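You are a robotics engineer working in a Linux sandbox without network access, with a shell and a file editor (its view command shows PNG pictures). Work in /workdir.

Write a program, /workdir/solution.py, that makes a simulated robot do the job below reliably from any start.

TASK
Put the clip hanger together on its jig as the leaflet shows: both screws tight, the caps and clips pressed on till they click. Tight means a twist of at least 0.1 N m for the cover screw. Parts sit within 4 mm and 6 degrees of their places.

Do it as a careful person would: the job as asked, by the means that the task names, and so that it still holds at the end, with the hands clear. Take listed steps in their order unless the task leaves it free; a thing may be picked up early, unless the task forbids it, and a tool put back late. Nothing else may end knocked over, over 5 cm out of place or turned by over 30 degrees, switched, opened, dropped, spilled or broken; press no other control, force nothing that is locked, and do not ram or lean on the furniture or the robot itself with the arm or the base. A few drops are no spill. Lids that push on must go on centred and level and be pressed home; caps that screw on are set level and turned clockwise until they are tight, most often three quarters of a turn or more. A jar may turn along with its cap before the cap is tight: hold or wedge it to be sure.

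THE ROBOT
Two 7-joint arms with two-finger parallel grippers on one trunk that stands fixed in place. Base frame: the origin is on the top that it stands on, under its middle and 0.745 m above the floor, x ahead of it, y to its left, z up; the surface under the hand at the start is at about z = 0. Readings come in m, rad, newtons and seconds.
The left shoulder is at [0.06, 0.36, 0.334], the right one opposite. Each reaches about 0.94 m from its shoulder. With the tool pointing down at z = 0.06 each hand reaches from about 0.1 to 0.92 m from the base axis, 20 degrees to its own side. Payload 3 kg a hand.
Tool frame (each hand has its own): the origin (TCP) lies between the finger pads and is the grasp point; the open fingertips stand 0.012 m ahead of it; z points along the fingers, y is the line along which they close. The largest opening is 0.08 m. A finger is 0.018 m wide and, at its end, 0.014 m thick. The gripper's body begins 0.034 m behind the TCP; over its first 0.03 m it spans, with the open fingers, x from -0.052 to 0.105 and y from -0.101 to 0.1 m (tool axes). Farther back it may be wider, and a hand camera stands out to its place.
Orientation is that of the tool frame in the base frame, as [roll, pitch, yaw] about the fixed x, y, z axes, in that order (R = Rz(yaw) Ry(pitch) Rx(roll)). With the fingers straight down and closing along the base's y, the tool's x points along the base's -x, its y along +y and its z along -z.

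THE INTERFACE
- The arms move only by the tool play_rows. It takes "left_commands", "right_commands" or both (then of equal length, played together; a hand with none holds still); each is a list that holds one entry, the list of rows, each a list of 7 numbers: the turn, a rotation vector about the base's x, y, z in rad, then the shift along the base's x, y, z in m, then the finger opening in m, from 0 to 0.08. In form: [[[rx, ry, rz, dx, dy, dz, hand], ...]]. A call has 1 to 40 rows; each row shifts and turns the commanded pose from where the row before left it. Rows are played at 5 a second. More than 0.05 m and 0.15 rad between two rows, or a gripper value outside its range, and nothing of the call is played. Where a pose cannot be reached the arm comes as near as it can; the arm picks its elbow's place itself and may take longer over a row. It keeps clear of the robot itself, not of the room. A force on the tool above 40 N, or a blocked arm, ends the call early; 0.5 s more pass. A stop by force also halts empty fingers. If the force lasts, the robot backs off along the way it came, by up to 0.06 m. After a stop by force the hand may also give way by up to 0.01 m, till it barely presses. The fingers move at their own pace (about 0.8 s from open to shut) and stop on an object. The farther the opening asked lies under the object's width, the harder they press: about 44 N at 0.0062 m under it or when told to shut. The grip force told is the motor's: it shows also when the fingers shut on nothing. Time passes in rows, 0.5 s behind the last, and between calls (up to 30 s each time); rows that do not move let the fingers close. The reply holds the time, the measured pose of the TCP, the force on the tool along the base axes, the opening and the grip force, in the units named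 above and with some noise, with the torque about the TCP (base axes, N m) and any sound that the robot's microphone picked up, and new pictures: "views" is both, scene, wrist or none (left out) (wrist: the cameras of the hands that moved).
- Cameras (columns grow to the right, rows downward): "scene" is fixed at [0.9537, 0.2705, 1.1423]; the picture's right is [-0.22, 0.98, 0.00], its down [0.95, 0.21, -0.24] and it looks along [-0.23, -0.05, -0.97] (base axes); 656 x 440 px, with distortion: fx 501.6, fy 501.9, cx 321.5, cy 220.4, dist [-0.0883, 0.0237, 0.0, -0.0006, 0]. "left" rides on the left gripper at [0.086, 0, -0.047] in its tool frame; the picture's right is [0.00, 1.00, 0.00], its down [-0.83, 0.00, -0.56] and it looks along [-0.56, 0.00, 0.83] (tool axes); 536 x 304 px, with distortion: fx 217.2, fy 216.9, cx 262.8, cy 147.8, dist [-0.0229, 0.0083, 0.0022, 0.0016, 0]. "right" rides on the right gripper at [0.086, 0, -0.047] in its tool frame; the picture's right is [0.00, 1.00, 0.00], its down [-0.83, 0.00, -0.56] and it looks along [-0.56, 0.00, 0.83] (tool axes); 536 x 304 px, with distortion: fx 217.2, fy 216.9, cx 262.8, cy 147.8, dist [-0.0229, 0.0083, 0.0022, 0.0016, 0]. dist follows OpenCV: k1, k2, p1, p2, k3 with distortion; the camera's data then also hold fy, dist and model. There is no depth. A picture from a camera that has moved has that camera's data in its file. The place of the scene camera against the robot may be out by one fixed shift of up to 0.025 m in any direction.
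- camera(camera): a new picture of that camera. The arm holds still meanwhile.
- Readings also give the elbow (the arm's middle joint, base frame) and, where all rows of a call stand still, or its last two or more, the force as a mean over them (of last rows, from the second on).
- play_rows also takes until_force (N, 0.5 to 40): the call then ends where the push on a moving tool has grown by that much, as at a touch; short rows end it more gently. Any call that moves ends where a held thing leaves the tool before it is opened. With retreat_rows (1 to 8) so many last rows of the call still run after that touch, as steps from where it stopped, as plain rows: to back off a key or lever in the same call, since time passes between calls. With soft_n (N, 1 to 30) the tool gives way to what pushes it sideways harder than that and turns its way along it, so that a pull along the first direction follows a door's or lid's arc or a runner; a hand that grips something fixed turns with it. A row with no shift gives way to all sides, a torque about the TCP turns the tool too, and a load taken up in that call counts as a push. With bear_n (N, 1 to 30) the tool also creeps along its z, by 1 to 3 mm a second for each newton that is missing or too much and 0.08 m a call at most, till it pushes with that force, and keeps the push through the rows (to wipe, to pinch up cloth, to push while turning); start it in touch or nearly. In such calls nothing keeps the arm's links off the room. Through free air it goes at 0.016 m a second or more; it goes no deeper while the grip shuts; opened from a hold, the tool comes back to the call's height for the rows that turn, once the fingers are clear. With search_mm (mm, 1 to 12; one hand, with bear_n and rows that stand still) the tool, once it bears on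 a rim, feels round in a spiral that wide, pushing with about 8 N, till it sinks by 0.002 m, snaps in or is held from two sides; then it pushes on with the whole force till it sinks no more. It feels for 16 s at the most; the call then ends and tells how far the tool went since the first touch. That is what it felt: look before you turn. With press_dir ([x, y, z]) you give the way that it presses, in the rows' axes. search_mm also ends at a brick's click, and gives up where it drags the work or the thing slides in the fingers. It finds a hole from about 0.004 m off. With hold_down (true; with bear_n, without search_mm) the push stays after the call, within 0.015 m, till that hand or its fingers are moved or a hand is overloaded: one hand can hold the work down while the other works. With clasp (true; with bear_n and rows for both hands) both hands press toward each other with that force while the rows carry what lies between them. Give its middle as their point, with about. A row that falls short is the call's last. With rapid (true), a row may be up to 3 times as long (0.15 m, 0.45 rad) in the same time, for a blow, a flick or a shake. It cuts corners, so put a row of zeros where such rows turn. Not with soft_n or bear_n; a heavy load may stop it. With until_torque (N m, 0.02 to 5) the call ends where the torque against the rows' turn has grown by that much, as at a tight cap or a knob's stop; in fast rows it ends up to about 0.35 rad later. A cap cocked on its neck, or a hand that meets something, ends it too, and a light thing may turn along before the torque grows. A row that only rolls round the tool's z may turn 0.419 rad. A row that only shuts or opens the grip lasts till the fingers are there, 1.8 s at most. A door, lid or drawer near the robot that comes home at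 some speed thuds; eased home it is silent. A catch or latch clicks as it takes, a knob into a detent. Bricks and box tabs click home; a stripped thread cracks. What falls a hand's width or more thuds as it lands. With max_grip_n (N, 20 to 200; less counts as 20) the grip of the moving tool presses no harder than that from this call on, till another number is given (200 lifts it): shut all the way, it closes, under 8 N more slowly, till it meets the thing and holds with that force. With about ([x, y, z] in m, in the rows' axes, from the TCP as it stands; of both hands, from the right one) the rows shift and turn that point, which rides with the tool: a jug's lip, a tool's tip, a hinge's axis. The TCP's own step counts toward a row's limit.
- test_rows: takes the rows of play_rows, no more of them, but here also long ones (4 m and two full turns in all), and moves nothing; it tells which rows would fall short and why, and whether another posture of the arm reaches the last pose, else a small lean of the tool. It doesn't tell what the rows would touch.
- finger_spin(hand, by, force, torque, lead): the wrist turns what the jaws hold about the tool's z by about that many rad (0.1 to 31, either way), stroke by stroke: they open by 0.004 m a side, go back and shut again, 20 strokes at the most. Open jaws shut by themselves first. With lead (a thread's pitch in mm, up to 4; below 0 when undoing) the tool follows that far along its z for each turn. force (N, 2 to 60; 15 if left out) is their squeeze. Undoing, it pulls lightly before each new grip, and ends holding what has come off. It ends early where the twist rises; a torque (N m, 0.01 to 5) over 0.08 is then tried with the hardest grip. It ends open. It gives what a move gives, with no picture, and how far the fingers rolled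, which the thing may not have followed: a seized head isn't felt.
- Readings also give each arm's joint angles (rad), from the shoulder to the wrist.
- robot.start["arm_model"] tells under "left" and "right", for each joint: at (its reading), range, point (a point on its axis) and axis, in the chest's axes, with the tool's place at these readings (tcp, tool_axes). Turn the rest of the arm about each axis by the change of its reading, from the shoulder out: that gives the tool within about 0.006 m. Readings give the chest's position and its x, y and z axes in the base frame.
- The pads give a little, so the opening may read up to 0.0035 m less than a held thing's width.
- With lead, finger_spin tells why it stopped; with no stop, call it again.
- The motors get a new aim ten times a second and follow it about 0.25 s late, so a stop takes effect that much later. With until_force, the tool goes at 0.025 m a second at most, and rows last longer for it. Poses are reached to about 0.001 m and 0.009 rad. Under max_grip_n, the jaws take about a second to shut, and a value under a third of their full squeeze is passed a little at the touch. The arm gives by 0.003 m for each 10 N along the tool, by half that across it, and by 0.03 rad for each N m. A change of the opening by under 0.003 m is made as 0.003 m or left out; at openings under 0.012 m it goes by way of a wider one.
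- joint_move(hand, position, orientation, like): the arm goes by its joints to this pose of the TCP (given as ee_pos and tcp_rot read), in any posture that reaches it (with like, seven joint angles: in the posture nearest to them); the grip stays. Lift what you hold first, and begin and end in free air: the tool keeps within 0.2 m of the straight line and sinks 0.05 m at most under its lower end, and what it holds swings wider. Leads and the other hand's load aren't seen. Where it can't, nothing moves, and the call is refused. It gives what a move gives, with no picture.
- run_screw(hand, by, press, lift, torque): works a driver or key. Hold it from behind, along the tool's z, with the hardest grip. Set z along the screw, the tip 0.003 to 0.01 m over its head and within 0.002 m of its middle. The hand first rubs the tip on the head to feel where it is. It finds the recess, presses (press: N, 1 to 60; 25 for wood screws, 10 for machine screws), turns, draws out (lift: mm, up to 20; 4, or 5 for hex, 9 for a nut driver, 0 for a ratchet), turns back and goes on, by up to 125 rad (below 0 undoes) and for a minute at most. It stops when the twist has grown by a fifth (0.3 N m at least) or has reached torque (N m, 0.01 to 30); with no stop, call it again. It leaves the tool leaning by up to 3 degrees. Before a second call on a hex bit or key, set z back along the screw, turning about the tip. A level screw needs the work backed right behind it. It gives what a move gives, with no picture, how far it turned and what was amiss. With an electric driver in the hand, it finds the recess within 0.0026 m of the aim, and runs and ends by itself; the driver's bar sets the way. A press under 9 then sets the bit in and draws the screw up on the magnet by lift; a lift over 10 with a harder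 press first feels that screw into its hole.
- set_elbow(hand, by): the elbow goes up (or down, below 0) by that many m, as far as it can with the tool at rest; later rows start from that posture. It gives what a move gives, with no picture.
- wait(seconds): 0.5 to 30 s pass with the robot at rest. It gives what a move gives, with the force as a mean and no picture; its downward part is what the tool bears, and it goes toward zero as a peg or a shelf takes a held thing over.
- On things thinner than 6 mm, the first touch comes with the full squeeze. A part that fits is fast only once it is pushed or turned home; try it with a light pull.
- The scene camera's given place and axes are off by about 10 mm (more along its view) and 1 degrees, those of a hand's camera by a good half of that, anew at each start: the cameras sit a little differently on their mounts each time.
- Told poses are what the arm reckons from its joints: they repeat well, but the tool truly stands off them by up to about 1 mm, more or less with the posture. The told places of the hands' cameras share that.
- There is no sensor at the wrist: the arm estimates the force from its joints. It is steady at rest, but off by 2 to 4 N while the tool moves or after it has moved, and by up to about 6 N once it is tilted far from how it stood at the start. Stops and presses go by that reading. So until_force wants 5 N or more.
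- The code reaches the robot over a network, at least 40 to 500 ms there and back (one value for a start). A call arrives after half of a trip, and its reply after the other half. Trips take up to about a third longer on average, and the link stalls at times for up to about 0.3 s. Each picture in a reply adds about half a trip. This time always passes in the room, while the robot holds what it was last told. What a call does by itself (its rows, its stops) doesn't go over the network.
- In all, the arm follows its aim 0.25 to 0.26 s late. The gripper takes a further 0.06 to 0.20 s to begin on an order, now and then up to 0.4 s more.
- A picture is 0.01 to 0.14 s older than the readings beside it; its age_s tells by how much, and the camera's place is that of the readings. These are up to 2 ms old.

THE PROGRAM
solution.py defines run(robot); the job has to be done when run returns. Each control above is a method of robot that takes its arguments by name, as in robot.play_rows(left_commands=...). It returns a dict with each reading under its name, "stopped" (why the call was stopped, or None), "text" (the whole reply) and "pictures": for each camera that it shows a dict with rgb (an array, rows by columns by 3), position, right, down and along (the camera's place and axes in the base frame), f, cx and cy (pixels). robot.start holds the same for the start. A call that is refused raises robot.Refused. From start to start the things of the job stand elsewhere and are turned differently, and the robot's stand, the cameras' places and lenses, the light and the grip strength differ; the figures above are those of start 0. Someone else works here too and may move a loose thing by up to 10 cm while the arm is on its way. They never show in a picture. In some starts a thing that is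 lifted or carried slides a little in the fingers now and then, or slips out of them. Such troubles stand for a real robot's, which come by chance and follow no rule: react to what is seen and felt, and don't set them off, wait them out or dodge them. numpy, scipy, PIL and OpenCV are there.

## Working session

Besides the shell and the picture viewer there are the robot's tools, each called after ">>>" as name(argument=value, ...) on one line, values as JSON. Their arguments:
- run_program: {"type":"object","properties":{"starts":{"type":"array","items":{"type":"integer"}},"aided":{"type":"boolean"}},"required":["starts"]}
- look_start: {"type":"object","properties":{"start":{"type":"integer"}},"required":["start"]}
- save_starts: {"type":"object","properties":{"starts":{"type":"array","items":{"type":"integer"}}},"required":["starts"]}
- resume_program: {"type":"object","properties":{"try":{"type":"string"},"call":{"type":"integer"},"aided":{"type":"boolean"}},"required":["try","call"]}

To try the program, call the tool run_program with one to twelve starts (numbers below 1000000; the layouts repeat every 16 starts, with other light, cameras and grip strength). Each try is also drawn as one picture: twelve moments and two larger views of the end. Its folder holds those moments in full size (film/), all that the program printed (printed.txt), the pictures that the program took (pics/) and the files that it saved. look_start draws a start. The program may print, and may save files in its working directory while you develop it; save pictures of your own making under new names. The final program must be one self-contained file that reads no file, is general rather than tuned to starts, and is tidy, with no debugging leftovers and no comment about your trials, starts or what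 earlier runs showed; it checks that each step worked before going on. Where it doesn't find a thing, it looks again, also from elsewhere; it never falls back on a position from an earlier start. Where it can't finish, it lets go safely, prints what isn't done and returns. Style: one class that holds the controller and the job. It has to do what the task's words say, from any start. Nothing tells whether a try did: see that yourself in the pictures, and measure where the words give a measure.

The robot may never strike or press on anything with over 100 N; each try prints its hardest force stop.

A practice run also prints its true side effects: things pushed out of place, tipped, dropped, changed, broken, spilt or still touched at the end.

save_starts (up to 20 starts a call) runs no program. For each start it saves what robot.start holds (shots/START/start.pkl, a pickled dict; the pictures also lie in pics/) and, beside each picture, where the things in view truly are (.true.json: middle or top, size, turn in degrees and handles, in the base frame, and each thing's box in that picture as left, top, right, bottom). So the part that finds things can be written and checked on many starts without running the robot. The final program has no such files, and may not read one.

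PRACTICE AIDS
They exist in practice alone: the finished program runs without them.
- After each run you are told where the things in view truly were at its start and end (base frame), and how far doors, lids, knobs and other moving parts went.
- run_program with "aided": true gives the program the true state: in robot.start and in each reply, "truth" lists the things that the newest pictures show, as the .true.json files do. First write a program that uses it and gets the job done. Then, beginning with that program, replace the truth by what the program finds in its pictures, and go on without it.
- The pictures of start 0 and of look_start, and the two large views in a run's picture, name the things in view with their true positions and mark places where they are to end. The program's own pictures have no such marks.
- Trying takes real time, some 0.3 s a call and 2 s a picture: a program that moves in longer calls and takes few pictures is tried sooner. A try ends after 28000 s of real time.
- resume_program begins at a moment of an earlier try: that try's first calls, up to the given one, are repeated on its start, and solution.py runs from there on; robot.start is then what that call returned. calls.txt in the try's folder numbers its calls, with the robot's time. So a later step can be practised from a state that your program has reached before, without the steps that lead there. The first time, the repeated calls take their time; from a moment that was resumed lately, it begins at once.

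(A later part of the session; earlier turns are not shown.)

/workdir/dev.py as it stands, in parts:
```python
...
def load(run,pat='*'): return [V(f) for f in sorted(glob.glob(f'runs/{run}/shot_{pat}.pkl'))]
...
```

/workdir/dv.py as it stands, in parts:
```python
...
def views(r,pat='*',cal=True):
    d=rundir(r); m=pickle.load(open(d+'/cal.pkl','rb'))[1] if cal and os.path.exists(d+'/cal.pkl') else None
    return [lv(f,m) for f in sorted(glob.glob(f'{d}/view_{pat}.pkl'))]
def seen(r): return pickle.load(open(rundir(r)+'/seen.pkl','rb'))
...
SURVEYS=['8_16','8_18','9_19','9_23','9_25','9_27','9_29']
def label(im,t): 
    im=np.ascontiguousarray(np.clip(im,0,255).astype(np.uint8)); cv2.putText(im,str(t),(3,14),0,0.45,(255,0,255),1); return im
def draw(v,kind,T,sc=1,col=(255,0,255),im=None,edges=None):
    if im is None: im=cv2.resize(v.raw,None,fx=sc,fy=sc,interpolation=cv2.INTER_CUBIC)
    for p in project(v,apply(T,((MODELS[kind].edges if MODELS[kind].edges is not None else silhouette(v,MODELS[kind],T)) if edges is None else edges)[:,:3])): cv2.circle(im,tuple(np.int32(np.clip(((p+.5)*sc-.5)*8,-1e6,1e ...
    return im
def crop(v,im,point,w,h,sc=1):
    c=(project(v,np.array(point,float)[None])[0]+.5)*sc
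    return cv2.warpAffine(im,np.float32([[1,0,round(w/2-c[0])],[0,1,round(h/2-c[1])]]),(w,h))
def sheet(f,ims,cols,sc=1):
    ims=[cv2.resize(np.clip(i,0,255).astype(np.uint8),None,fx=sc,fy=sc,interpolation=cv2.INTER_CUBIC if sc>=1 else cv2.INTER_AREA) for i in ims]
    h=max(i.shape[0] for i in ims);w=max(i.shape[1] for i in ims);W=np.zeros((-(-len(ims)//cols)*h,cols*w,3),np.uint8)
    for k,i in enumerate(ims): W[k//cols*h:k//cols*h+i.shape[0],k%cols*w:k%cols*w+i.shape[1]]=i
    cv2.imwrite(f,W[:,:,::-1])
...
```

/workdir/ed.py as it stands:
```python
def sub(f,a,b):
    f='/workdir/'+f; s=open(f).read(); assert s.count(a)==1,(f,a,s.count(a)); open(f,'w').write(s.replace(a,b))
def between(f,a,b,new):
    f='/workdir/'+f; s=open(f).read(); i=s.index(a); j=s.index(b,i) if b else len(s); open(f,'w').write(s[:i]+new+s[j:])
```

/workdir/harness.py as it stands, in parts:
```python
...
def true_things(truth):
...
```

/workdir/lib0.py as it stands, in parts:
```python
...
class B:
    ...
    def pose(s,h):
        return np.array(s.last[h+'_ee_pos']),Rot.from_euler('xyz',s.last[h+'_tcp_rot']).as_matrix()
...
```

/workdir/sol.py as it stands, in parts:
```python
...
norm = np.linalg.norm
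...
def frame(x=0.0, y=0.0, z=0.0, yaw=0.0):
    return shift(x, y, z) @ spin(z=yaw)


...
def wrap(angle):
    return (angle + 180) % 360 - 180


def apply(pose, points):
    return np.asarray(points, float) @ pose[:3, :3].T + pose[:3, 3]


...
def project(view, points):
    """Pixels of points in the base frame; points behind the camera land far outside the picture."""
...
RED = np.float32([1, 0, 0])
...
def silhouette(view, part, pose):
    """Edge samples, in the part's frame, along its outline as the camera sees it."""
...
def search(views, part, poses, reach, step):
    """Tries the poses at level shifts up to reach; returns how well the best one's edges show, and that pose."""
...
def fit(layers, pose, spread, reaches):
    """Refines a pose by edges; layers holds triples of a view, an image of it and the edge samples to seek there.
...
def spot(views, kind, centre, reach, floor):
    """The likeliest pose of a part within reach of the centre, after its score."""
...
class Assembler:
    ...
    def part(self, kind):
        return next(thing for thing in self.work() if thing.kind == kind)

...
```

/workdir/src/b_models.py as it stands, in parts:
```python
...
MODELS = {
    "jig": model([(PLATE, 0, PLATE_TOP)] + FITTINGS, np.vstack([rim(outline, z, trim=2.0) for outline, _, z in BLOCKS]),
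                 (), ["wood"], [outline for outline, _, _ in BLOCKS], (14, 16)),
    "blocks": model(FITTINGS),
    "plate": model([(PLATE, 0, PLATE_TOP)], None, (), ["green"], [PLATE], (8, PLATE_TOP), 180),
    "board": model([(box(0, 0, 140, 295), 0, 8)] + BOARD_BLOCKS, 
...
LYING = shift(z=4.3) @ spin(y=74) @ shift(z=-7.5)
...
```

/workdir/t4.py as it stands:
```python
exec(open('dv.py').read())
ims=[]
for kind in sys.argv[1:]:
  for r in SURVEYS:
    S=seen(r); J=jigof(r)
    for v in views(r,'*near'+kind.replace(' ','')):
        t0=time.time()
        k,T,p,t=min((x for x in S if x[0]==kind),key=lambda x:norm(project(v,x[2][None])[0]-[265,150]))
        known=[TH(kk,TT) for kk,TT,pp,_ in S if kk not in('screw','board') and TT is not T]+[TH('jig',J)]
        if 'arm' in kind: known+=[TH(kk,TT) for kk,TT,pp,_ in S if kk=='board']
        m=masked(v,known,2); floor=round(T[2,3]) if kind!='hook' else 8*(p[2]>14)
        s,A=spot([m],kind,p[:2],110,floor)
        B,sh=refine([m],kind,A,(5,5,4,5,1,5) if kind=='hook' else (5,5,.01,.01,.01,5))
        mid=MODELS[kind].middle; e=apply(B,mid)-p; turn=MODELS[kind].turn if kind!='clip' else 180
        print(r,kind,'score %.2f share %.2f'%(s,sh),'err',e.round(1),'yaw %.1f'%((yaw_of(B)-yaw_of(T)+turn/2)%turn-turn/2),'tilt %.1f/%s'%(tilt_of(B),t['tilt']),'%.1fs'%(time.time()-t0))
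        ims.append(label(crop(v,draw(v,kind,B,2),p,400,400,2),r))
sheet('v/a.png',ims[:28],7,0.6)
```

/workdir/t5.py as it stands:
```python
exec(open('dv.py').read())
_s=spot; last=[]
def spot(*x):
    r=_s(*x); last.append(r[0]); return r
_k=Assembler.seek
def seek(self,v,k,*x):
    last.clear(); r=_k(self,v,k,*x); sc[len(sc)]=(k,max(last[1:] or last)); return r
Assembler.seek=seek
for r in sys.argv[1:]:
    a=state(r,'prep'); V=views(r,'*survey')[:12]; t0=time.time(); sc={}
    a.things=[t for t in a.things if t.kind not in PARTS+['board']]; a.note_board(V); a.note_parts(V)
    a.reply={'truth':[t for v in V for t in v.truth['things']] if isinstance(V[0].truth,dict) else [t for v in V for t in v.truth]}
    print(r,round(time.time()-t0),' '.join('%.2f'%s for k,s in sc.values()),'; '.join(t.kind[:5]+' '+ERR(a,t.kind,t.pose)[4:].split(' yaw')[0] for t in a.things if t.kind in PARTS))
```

```bash
cd /workdir && grep -v -E 'spot|park|travel' runs/019_start0/log.txt | cut -c1-190 | sed -n '/^STATE/,$p' | head -70; python3 dv.py 19_0 4 0.9 '*'; ls runs/019_start0/view* | wc -l
```

```text
STATE leftarm 182
   #184 457s inspect l  views=wrist (606.7 -175.3 68.1 y-44.1 t10.3) w41.5 F [-1.  1. -0.]  
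  fit refine [120] 0.99 [ 0.17  0.05 -0.19 -0.96  1.1  -0.43]
  fit refine [120] 0.98 [ 0.02  0.11  0.    0.   -0.    0.1 ]
measure cover(585.1 -163.6 18.0 y0.1 t0.0) [v61] -> True err [ 0.1  1.4 -0.5] yaw 0.1 tilt 0
inspect left cover(585.1 -163.6 18.0 y0.1 t0.0) -> [v61] 
   #185 459s raiseelbow l set_elbow by=0.30 (606.7 -175.3 68.1 y-44.1 t10.3) w41.5 F [-1.  1.  0.]  {'left hand out of reach, approached as far as the arm can': 'row 1'}
   #187 463s pick l  views=wrist (585.6 -163.2 75.2 y-0.0 t0.2) w47.5 F [ 0. -0.  0.]  
  fit refine [120, 120] 0.97 [-0.37 -0.58 -1.28 -2.46 -0.69  0.39]
  fit refine [120, 120] 0.97 [-0.8  -0.02 -0.    0.   -0.    0.21]
measure cover(584.9 -163.5 18.0 y0.0 t0.0) [v61 v62] -> True err [-0.1  1.5 -0.5] yaw 0.0 tilt 0
   #188 464s pick l   (585.5 -163.6 60.9 y-0.0 t0.2) w47.5 F [-1. -0.  0.]  
   #189 467s pick l  until_f=8 (585.6 -163.1 29.8 y-0.0 t0.3) w47.5 F [-1. -0.  2.]  
   #190 468s setfingers l   (585.5 -163.1 30.0 y-0.0 t0.3) w33.1 F [0. 0. 2.]  
pick left cover(584.9 -163.5 18.0 y0.0 t0.0) {pose=(0.0 0.0 12.5 y0.0 t0.0) width=34 opening=48 suits=True cost=0.57} [v61] -> True 
take cover [(664.2 171.1 30.0 y90.0 t0.0)] -> [left (664.2 171.1 30.0 y90.0 t0.0)] 
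   #192 473s setfingers l   (662.3 160.0 71.0 y87.0 t0.2) w41.4 F [-0.  0.  1.]  
   #193 475s letgo l   (662.0 160.1 100.3 y87.0 t0.2) w41.4 F [-1.  0. -0.]  
insert left (664.2 171.1 30.0 y90.0 t0.0) 5 -> False 
   #195 480s inspect l  views=wrist (692.4 148.7 55.0 y-18.6 t19.8) w41.4 F [-1.  1. -2.]  
  fit refine [120] 0.98 [-3.89  1.   -5.07 -0.86  2.    0.75]
measure cover(635.5 118.5 24.9 y73.2 t22.3) [v63] -> True err [-0.5  1.5  0.2] yaw -0.8 tilt 22
inspect left cover(635.5 118.5 24.9 y73.2 t22.3) -> [v63] 
   #197 486s pick l  views=wrist (629.6 118.5 81.9 y-106.8 t22.2) w48.4 F [-0. -0.  2.]  
pick left cover(635.5 118.5 24.9 y73.2 t22.3) {pose=(0.0 0.0 14.0 y180.0 t0.0) width=34 opening=48 suits=True cost=0.87} [v63] -> False 
   #199 492s inspect l  views=wrist (665.3 105.2 79.2 y-22.7 t19.7) w48.4 F [ 0.  2. -1.]  
  fit refine [120] 1.00 [-2.72  0.46 -7.64 -3.99  3.03  0.83]
measure cover(635.4 119.0 25.3 y73.2 t22.9) [v65] -> True err [-0.6  2.   0.6] yaw -0.8 tilt 22
inspect left cover(635.4 119.0 25.3 y73.2 t22.9) -> [v65] 
   #201 498s pick l  views=wrist (629.6 118.3 82.1 y-106.9 t22.7) w48.4 F [ 0. -1.  2.]  
pick left cover(635.4 119.0 25.3 y73.2 t22.9) {pose=(0.0 0.0 14.0 y180.0 t0.0) width=34 opening=48 suits=True cost=0.87} [v65] -> False 
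   #203 504s inspect l  views=wrist (665.4 105.3 78.7 y-23.0 t19.8) w48.4 F [-1.  2.  0.]  
  fit refine [120] 1.00 [-2.96  0.55 -7.49 -2.67  2.24  0.6 ]
measure cover(635.6 118.7 24.8 y73.2 t22.1) [v67] -> True err [-0.3  1.7  0.1] yaw -0.8 tilt 22
inspect left cover(635.6 118.7 24.8 y73.2 t22.1) -> [v67] 
   #205 511s pick l  views=wrist (631.5 118.3 80.4 y-106.7 t21.8) w41.4 F [ 0. -0.  2.]  
pick left cover(635.6 118.7 24.8 y73.2 t22.1) {pose=(0.0 0.0 13.2 y180.0 t0.0) width=34 opening=41 suits=True cost=1.29} [v67] -> False 
   #207 516s inspect l  views=wrist (665.0 105.5 77.7 y-22.8 t20.0) w41.4 F [-2.  2.  0.]  
  fit refine [120] 1.00 [-3.05  0.74 -8.17 -2.49  3.26  0.86]
measure cover(635.5 118.5 24.6 y73.2 t22.4) [v69] -> True err [-0.4  1.5 -0. ] yaw -0.8 tilt 22
inspect left cover(635.5 118.5 24.6 y73.2 t22.4) -> [v69] 
   #209 522s pick l  views=wrist (629.1 117.7 82.4 y-106.7 t22.3) w41.4 F [ 1. -1.  1.]  
pick left cover(635.5 118.5 24.6 y73.2 t22.4) {pose=(0.0 0.0 13.2 y180.0 t0.0) width=34 opening=41 suits=True cost=1.29} [v69] -> False 
   #211 528s inspect l  views=wrist (663.1 105.2 79.5 y-22.9 t19.8) w41.4 F [-2.  2. -1.]  
  fit refine [120] 1.00 [-3.12  0.68 -8.41 -2.75  3.54  0.94]
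measure cover(635.5 118.8 24.9 y73.2 t22.8) [v71] -> True err [-0.5  1.8  0.2] yaw -0.8 tilt 22
inspect left cover(635.5 118.8 24.9 y73.2 t22.8) -> [v71] 
   #213 534s pick l  views=wrist (631.3 118.8 81.7 y-106.9 t22.8) w41.4 F [-0. -0.  3.]  
pick left cover(635.5 118.8 24.9 y73.2 t22.8) {pose=(0.0 0.0 13.2 y180.0 t0.0) width=34 opening=41 suits=True cost=1.29} [v71] -> False 
   #215 540s inspect l  views=wrist (666.7 105.6 78.5 y-22.7 t20.0) w41.4 F [-1.  1.  0.]  
  fit refine [120] 1.00 [-3.2   0.91 -7.64 -2.03  2.43  0.77]
measure cover(635.5 118.6 25.2 y73.2 t23.0) [v73] -> True err [-0.4  1.6  0.5] yaw -0.8 tilt 22
inspect left cover(635.5 118.6 25.2 y73.2 t23.0) -> [v73] 
   #217 546s pick l  views=wrist (629.1 118.4 83.5 y-106.9 t23.1) w41.4 F [0. 0. 1.]  
pick left cover(635.5 118.6 25.2 y73.2 t23.0) {pose=(0.0 0.0 13.2 y180.0 t0.0) width=34 opening=41 suits=True cost=1.29} [v73] -> False 
   #219 552s inspect l  views=wrist (664.9 106.0 80.5 y-22.8 t19.8) w41.4 F [ 0.  0. -0.]  
  fit refine [120] 1.00 [-3.05  0.76 -8.33 -2.76  3.32  0.9 ]
measure cover(635.5 118.7 24.8 y73.2 t22.6) [v75] -> True err [-0.4  1.6  0.1] yaw -0.8 tilt 22
inspect left cover(635.5 118.7 24.8 y73.2 t22.6) -> [v75] 
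   #221 558s pick l  views=wrist (631.0 118.4 81.7 y-106.8 t22.4) w41.4 F [ 0. -0.  2.]  
pick left cover(635.5 118.7 24.8 y73.2 t22.6) {pose=(0.0 0.0 13.2 y180.0 t0.0) width=34 opening=41 suits=True cost=1.29} [v75] -> False 
   #223 564s inspect l  views=wrist (665.1 105.6 78.8 y-22.6 t19.7) w41.4 F [-0.  1. -1.]  
  fit refine [120] 0.99 [-3.15  0.73 -8.04 -1.83  2.71  0.71]
measure cover(635.6 118.5 24.6 y73.2 t21.9) [v77] -> True err [-0.3  1.5 -0.1] yaw -0.8 tilt 22
inspect left cover(635.6 118.5 24.6 y73.2 t21.9) -> [v77] 
   #225 570s pick l  views=wrist (630.6 118.4 80.7 y-106.7 t22.0) w41.4 F [ 1. -2.  2.]  
pick left cover(635.6 118.5 24.6 y73.2 t21.9) {pose=(0.0 0.0 13.2 y180.0 t0.0) width=34 opening=41 suits=True cost=1.29} [v77] -> False 
   #227 576s inspect l  views=wrist (664.5 105.2 77.0 y-22.8 t19.7) w41.4 F [-1.  1. -2.]  
  fit refine [120] 1.00 [-3.07  0.82 -8.37 -1.43  3.58  0.88]
measure cover(635.5 118.5 24.9 y73.2 t21.9) [v79] -> True err [-0.4  1.5  0.2] yaw -0.8 tilt 22
33
```

View /workdir/v/a.png

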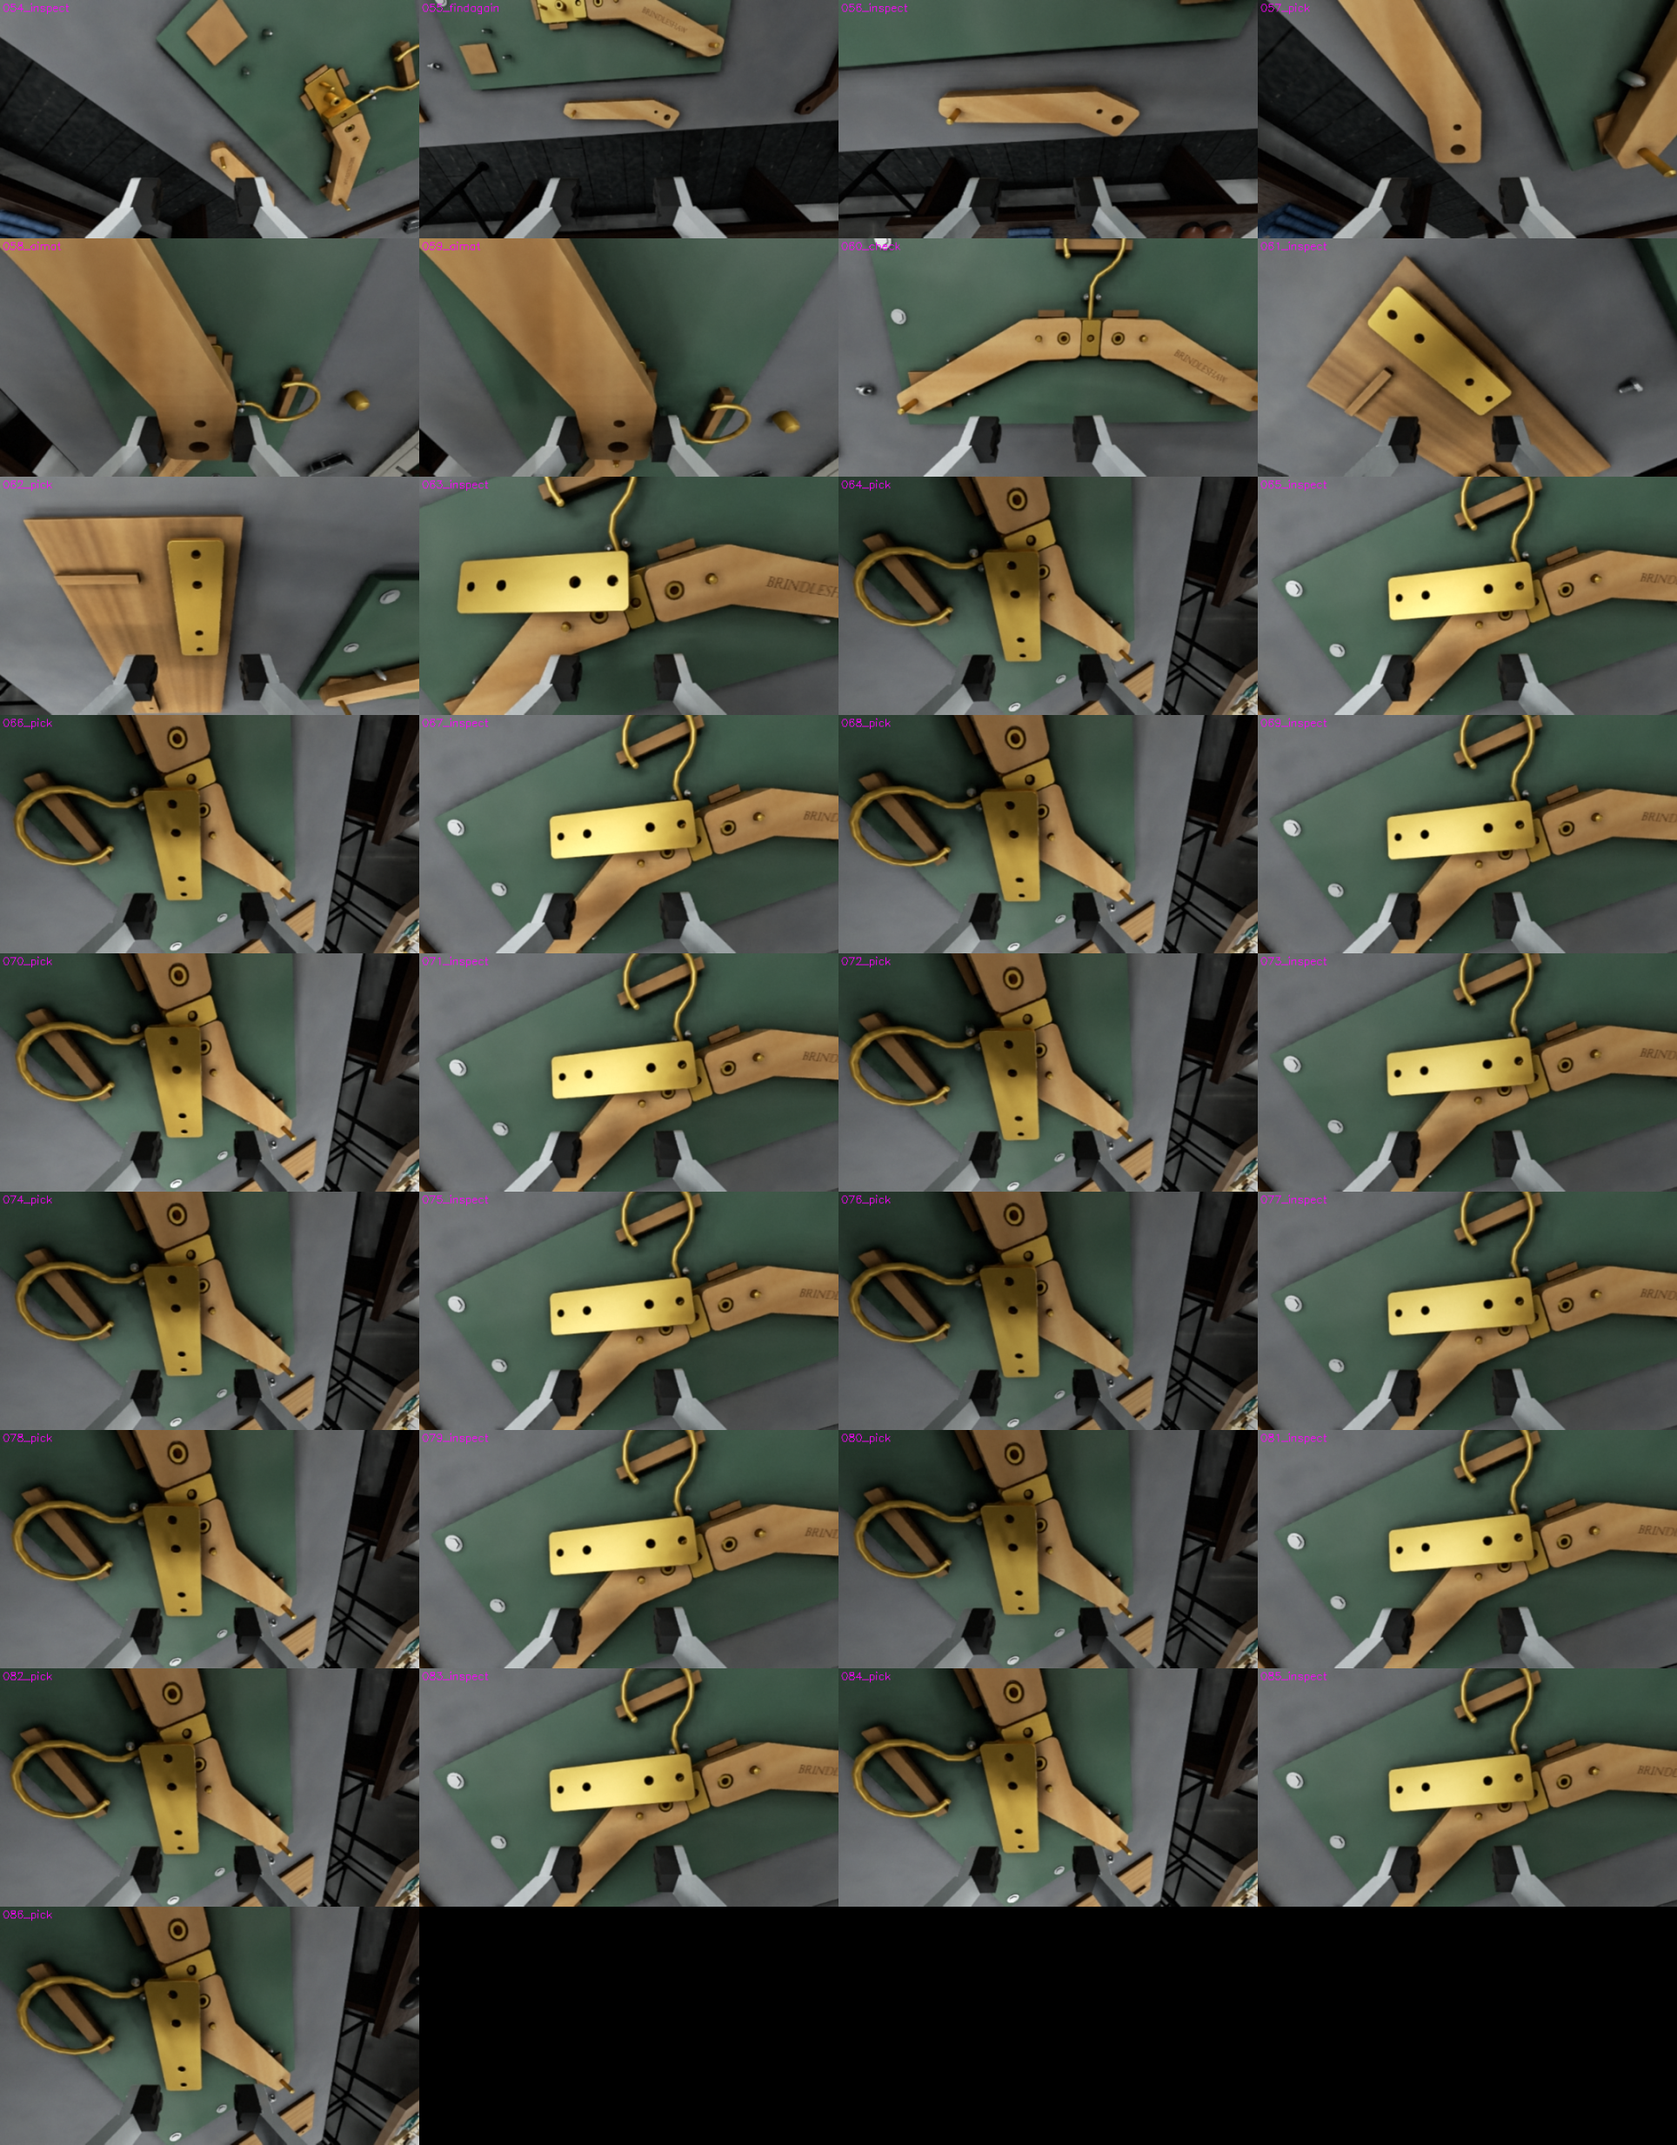

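```bash
cd /workdir
grep -n -i -B1 -A8 'screw' t4.py t5.py | head -60; python3 - <<'E'
import glob,json,numpy as np
for n in range(16):
    S={}
    for m in [n]+[q for q in range(100,140) if q%16==n]:
        for c in('scene','left','right'):
            d=json.load(open(f'shots/{m}/pics/000_{c}.true.json')); d=d['things'] if isinstance(d,dict) else d
            for t in d:
                if ('screw'in t['name'] and 'driver' not in t['name']) or ('cap' in t['name'] and t['tilt']>3): S[t['name'][-3:],tuple(np.round(np.array(t['centre'][:2])*100).astype(int))]=(t['name'][-3:],[int(1000*x) for x in t['centre']],int(t['yaw']),t['tilt'])
    print(n,*S.values())
E
```

```text
t4.py-8-        k,T,p,t=min((x for x in S if x[0]==kind),key=lambda x:norm(project(v,x[2][None])[0]-[265,150]))
t4.py:9:        known=[TH(kk,TT) for kk,TT,pp,_ in S if kk not in('screw','board') and TT is not T]+[TH('jig',J)]
t4.py-10-        if 'arm' in kind: known+=[TH(kk,TT) for kk,TT,pp,_ in S if kk=='board']
t4.py-11-        m=masked(v,known,2); floor=round(T[2,3]) if kind!='hook' else 8*(p[2]>14)
t4.py-12-        s,A=spot([m],kind,p[:2],110,floor)
t4.py-13-        B,sh=refine([m],kind,A,(5,5,4,5,1,5) if kind=='hook' else (5,5,.01,.01,.01,5))
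t4.py-14-        mid=MODELS[kind].middle; e=apply(B,mid)-p; turn=MODELS[kind].turn if kind!='clip' else 180
t4.py-15-        print(r,kind,'score %.2f share %.2f'%(s,sh),'err',e.round(1),'yaw %.1f'%((yaw_of(B)-yaw_of(T)+turn/2)%turn-turn/2),'tilt %.1f/%s'%(tilt_of(B),t['tilt']),'%.1fs'%(time.time()-t0))
t4.py-16-        ims.append(label(crop(v,draw(v,kind,B,2),p,400,400,2),r))
t4.py-17-sheet('v/a.png',ims[:28],7,0.6)
0 ('rew', [725, -75, 4], -48, 74) ('rew', [707, -266, 12], 18, 74) ('rew', [725, -74, 4], -48, 74)
1 ('rew', [803, -189, 12], -21, 74) ('rew', [774, -292, 4], -16, 74)
2 ('rew', [821, -154, 4], 8, 74)
3 ('rew', [827, -8, 4], -30, 74) ('rew', [771, -353, 4], 156, 74)
4 ('rew', [582, -60, 4], -54, 74) ('rew', [684, -159, 12], -58, 74)
5 ('rew', [835, -176, 4], -62, 74) ('rew', [744, -258, 4], -106, 74)
6 ('rew', [672, -365, 4], -49, 74) ('rew', [747, -219, 8], 15, 29)
7 ('rew', [839, -152, 4], 103, 74) ('rew', [843, 3, 4], -34, 74)
8 ('rew', [734, -303, 4], 90, 74) ('rew', [555, -77, 4], 15, 74)
9 ('rew', [567, -337, 4], -158, 74) ('rew', [374, -428, 12], 42, 74)
10 ('rew', [797, -215, 4], 6, 74) ('rew', [523, -213, 12], -106, 74)
11 ('rew', [466, -245, 4], 80, 74) ('rew', [449, -86, 4], 36, 74)
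12 ('rew', [817, -92, 4], 2, 74) ('rew', [641, -204, 12], -4, 74)
13 ('rew', [858, -227, 4], 48, 74) ('rew', [823, 146, 4], 113, 74)
14 ('rew', [843, -164, 4], -53, 74) ('rew', [803, 89, 4], -24, 74)
15 ('rew', [522, -89, 4], -59, 74) ('rew', [535, -50, 4], 121, 74)
```

```bash
cd /workdir && cat > t11.py <<'E'
from dv import *
np.set_printoptions(suppress=True,linewidth=150)
ims=[]
for r in SURVEYS:
    S=true_things(list(seen(r).values()) if isinstance(seen(r),dict) else seen(r))
    vs=views(r,'*near*')+views(r,'*side*')
    for k,T,p,t in S:
        if k!='screw': continue
        c=[v for v in vs if norm(v.pose[:3,3]-p)<150 and norm(project(v,p[None])[0]-[265,150])<70]
        if not c: continue
        floor=8*(p[2]>10); part=MODELS['screw']
        s,A=spot(c[:1],'screw',p[:2],40,floor); mid=apply(A,part.middle)
        sc,B=search(c,part,[frame(*mid[:2],floor,y)@LYING for y in range(0,360,15)],5,0.7)
        C=B
        for R in((3,2),(2,1.5)): C,sh=fit([(v,v.rgb@RED,silhouette(v,part,C)) for v in c],C,(2,2,2,5,1,0.01),R)
        print(r,len(c),'%.2f %.2f %.2f'%(s,sc,sh),(apply(C,part.middle)-p).round(1),round(wrap(np.degrees(np.arctan2(C[1,2],C[0,2]))-t['yaw'])),t['tilt'])
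        for v in c[:2]: ims.append(label(crop(v,draw(v,'screw',C,4),p,200,200,4),r))
sheet('v/a.png',ims,9)
E
python3 t11.py
```

```text
Traceback (most recent call last):
  File "/workdir/t11.py", line 5, in <module>
    S=true_things(list(seen(r).values()) if isinstance(seen(r),dict) else seen(r))
  File "<string>", line 10, in true_things
TypeError: tuple indices must be integers or slices, not str
```

View /workdir/v/a.png

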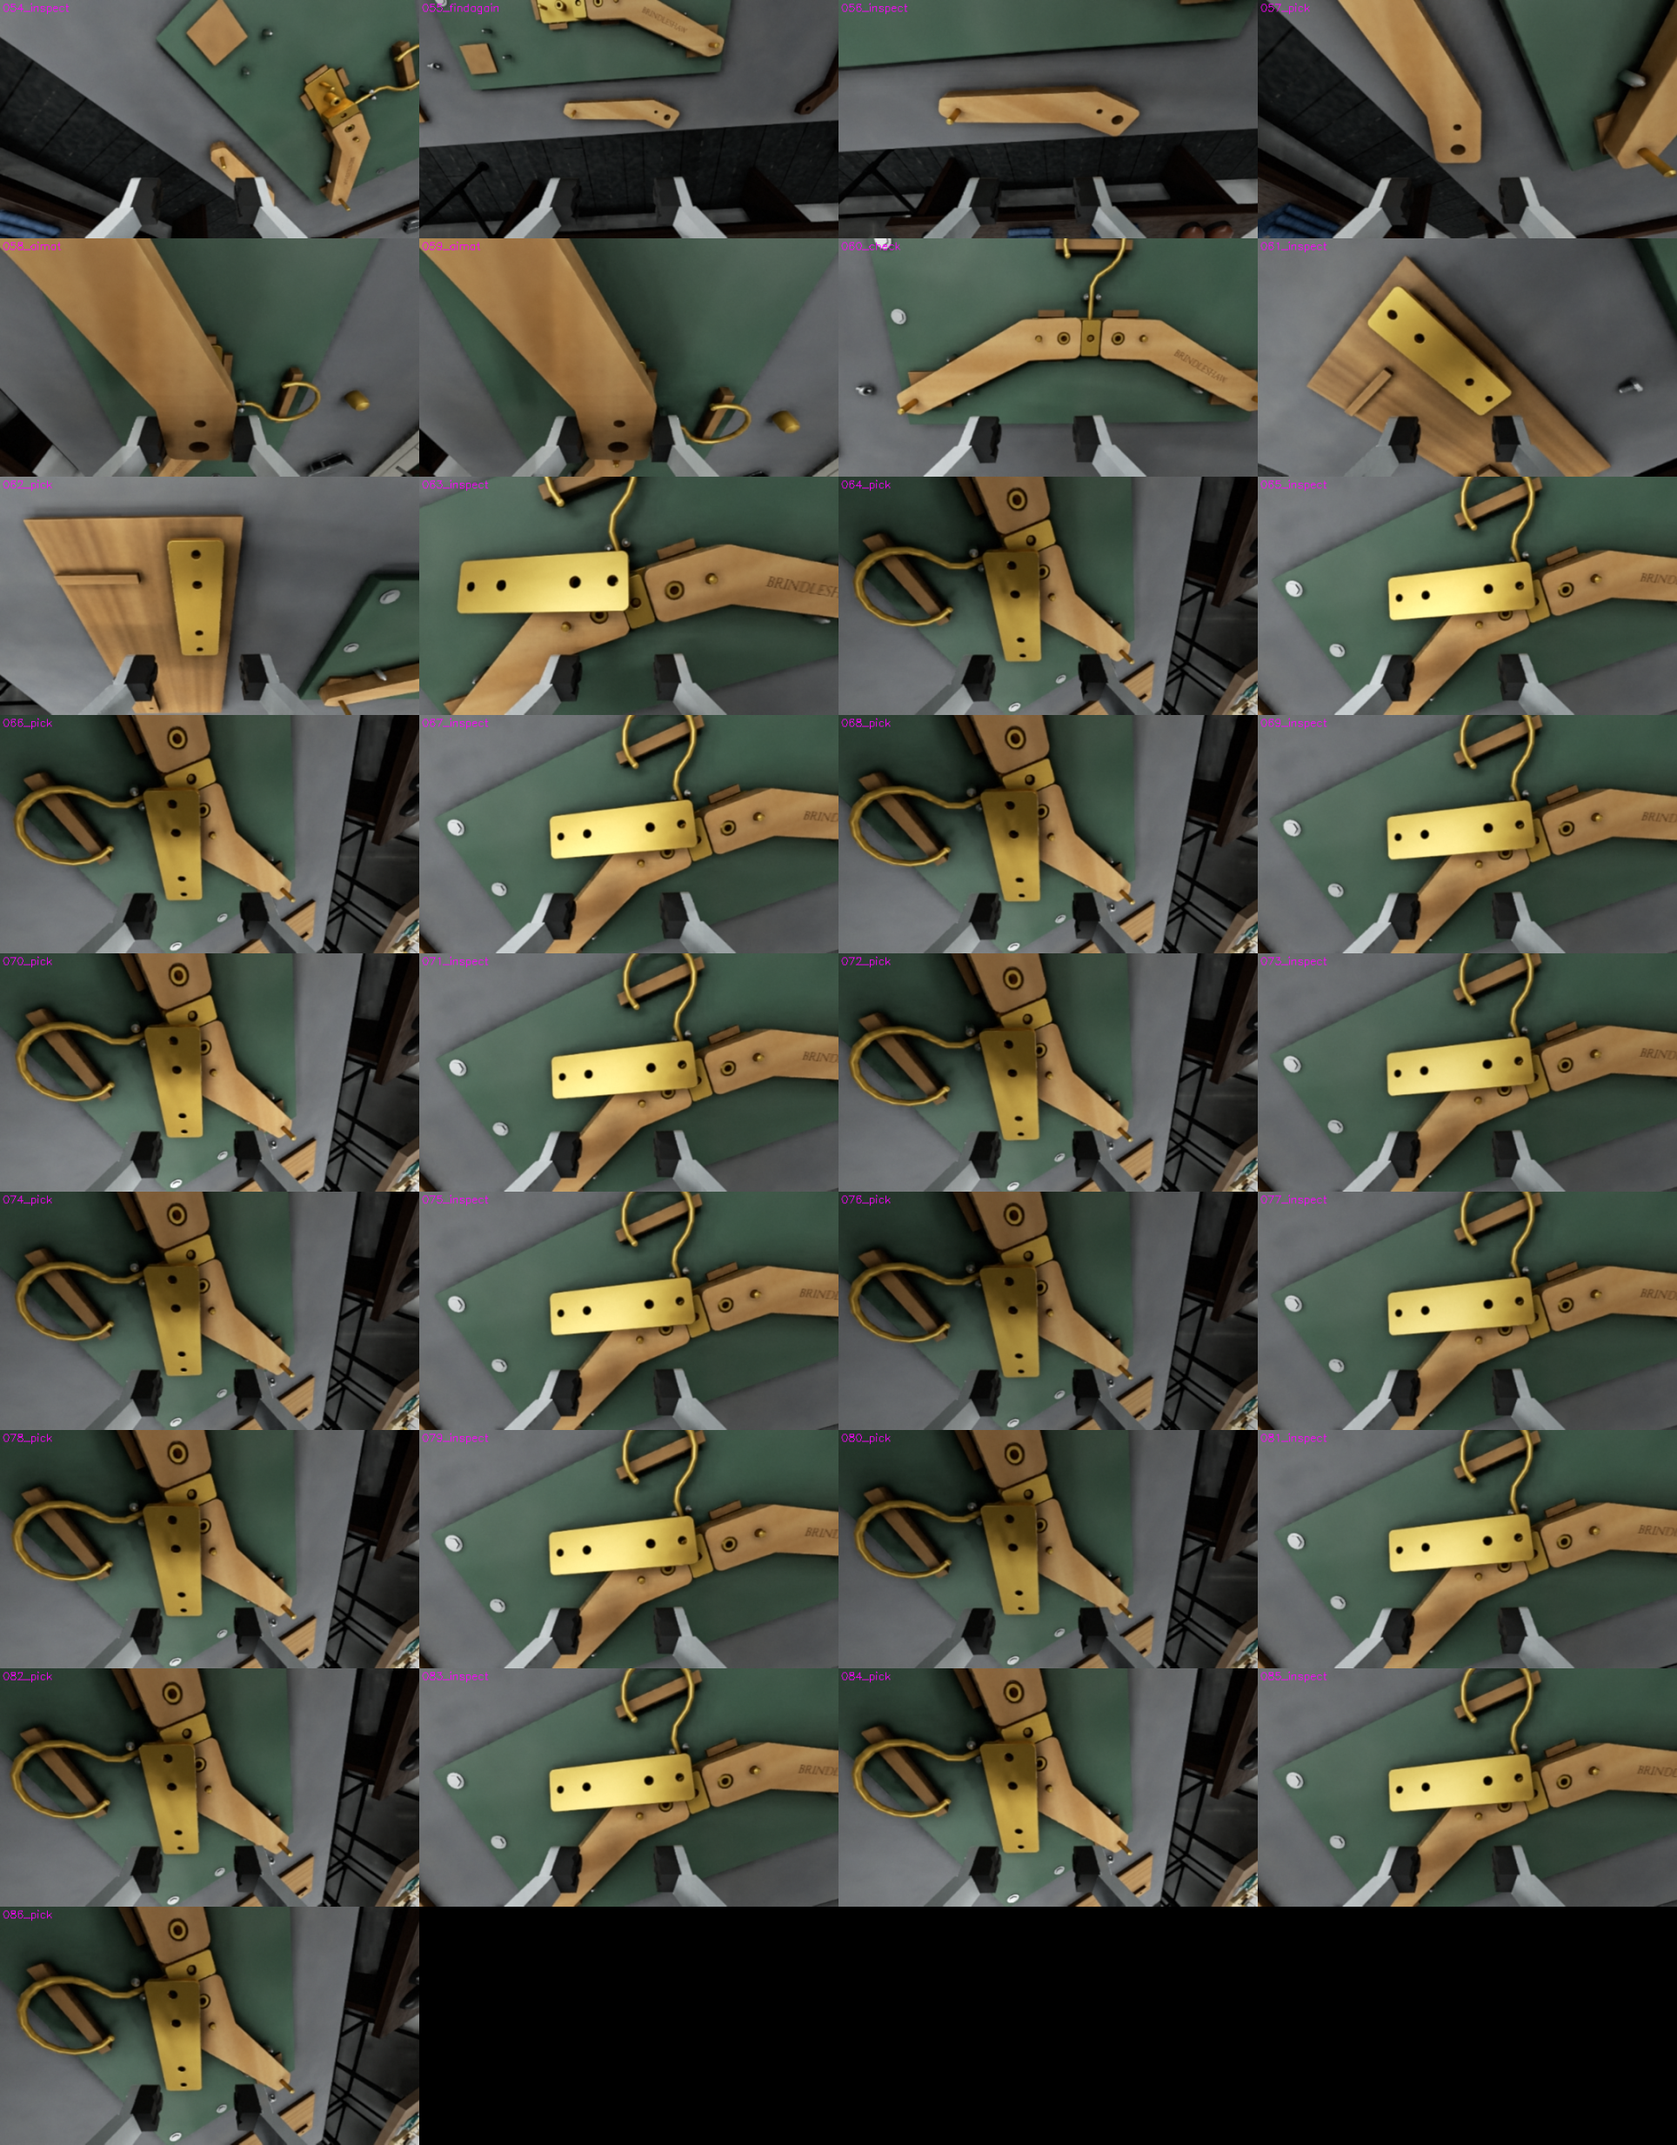

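```bash
cd /workdir && rm v/a.png; sed -i 's/S=true_things(list(seen.*$/S=list(seen(r).values()) if isinstance(seen(r),dict) else seen(r)/' t11.py && python3 t11.py
```

```text
8_16 2 1.80 0.69 0.45 [-0.5  0.2  0.6] 137 74
8_16 2 1.27 0.72 0.42 [ 0.6 -0.2  0.2] -137 74
8_18 2 0.92 0.52 0.40 [ 0.6 -1.   1.7] 178 74
8_18 2 1.39 0.51 0.59 [0.4 0.3 0.4] -77 74
9_19 2 1.39 0.75 0.56 [0.5 0.3 0.5] 135 74
9_19 2 0.97 0.40 0.38 [ 1.   1.5 -0.6] -169 74
9_23 2 1.31 0.53 0.38 [ 0.1  1.3 -0.2] -134 74
9_23 2 0.78 0.56 0.53 [ 0.5 -0.6  0.5] 145 74
9_25 2 1.54 0.52 0.42 [0.2 0.6 0.1] -135 74
9_25 2 1.81 0.63 0.45 [-0.3  1.5  0.2] 132 74
9_27 2 1.07 0.46 0.44 [-0.3 -0.3  0.3] 138 74
9_27 2 0.96 0.54 0.45 [0.5 0.7 0.3] 179 74
9_29 2 1.34 0.61 0.49 [ 0.5 -0.8  0.4] -136 74
9_29 2 1.24 0.49 0.41 [1.8 1.  1.8] -173 74
```

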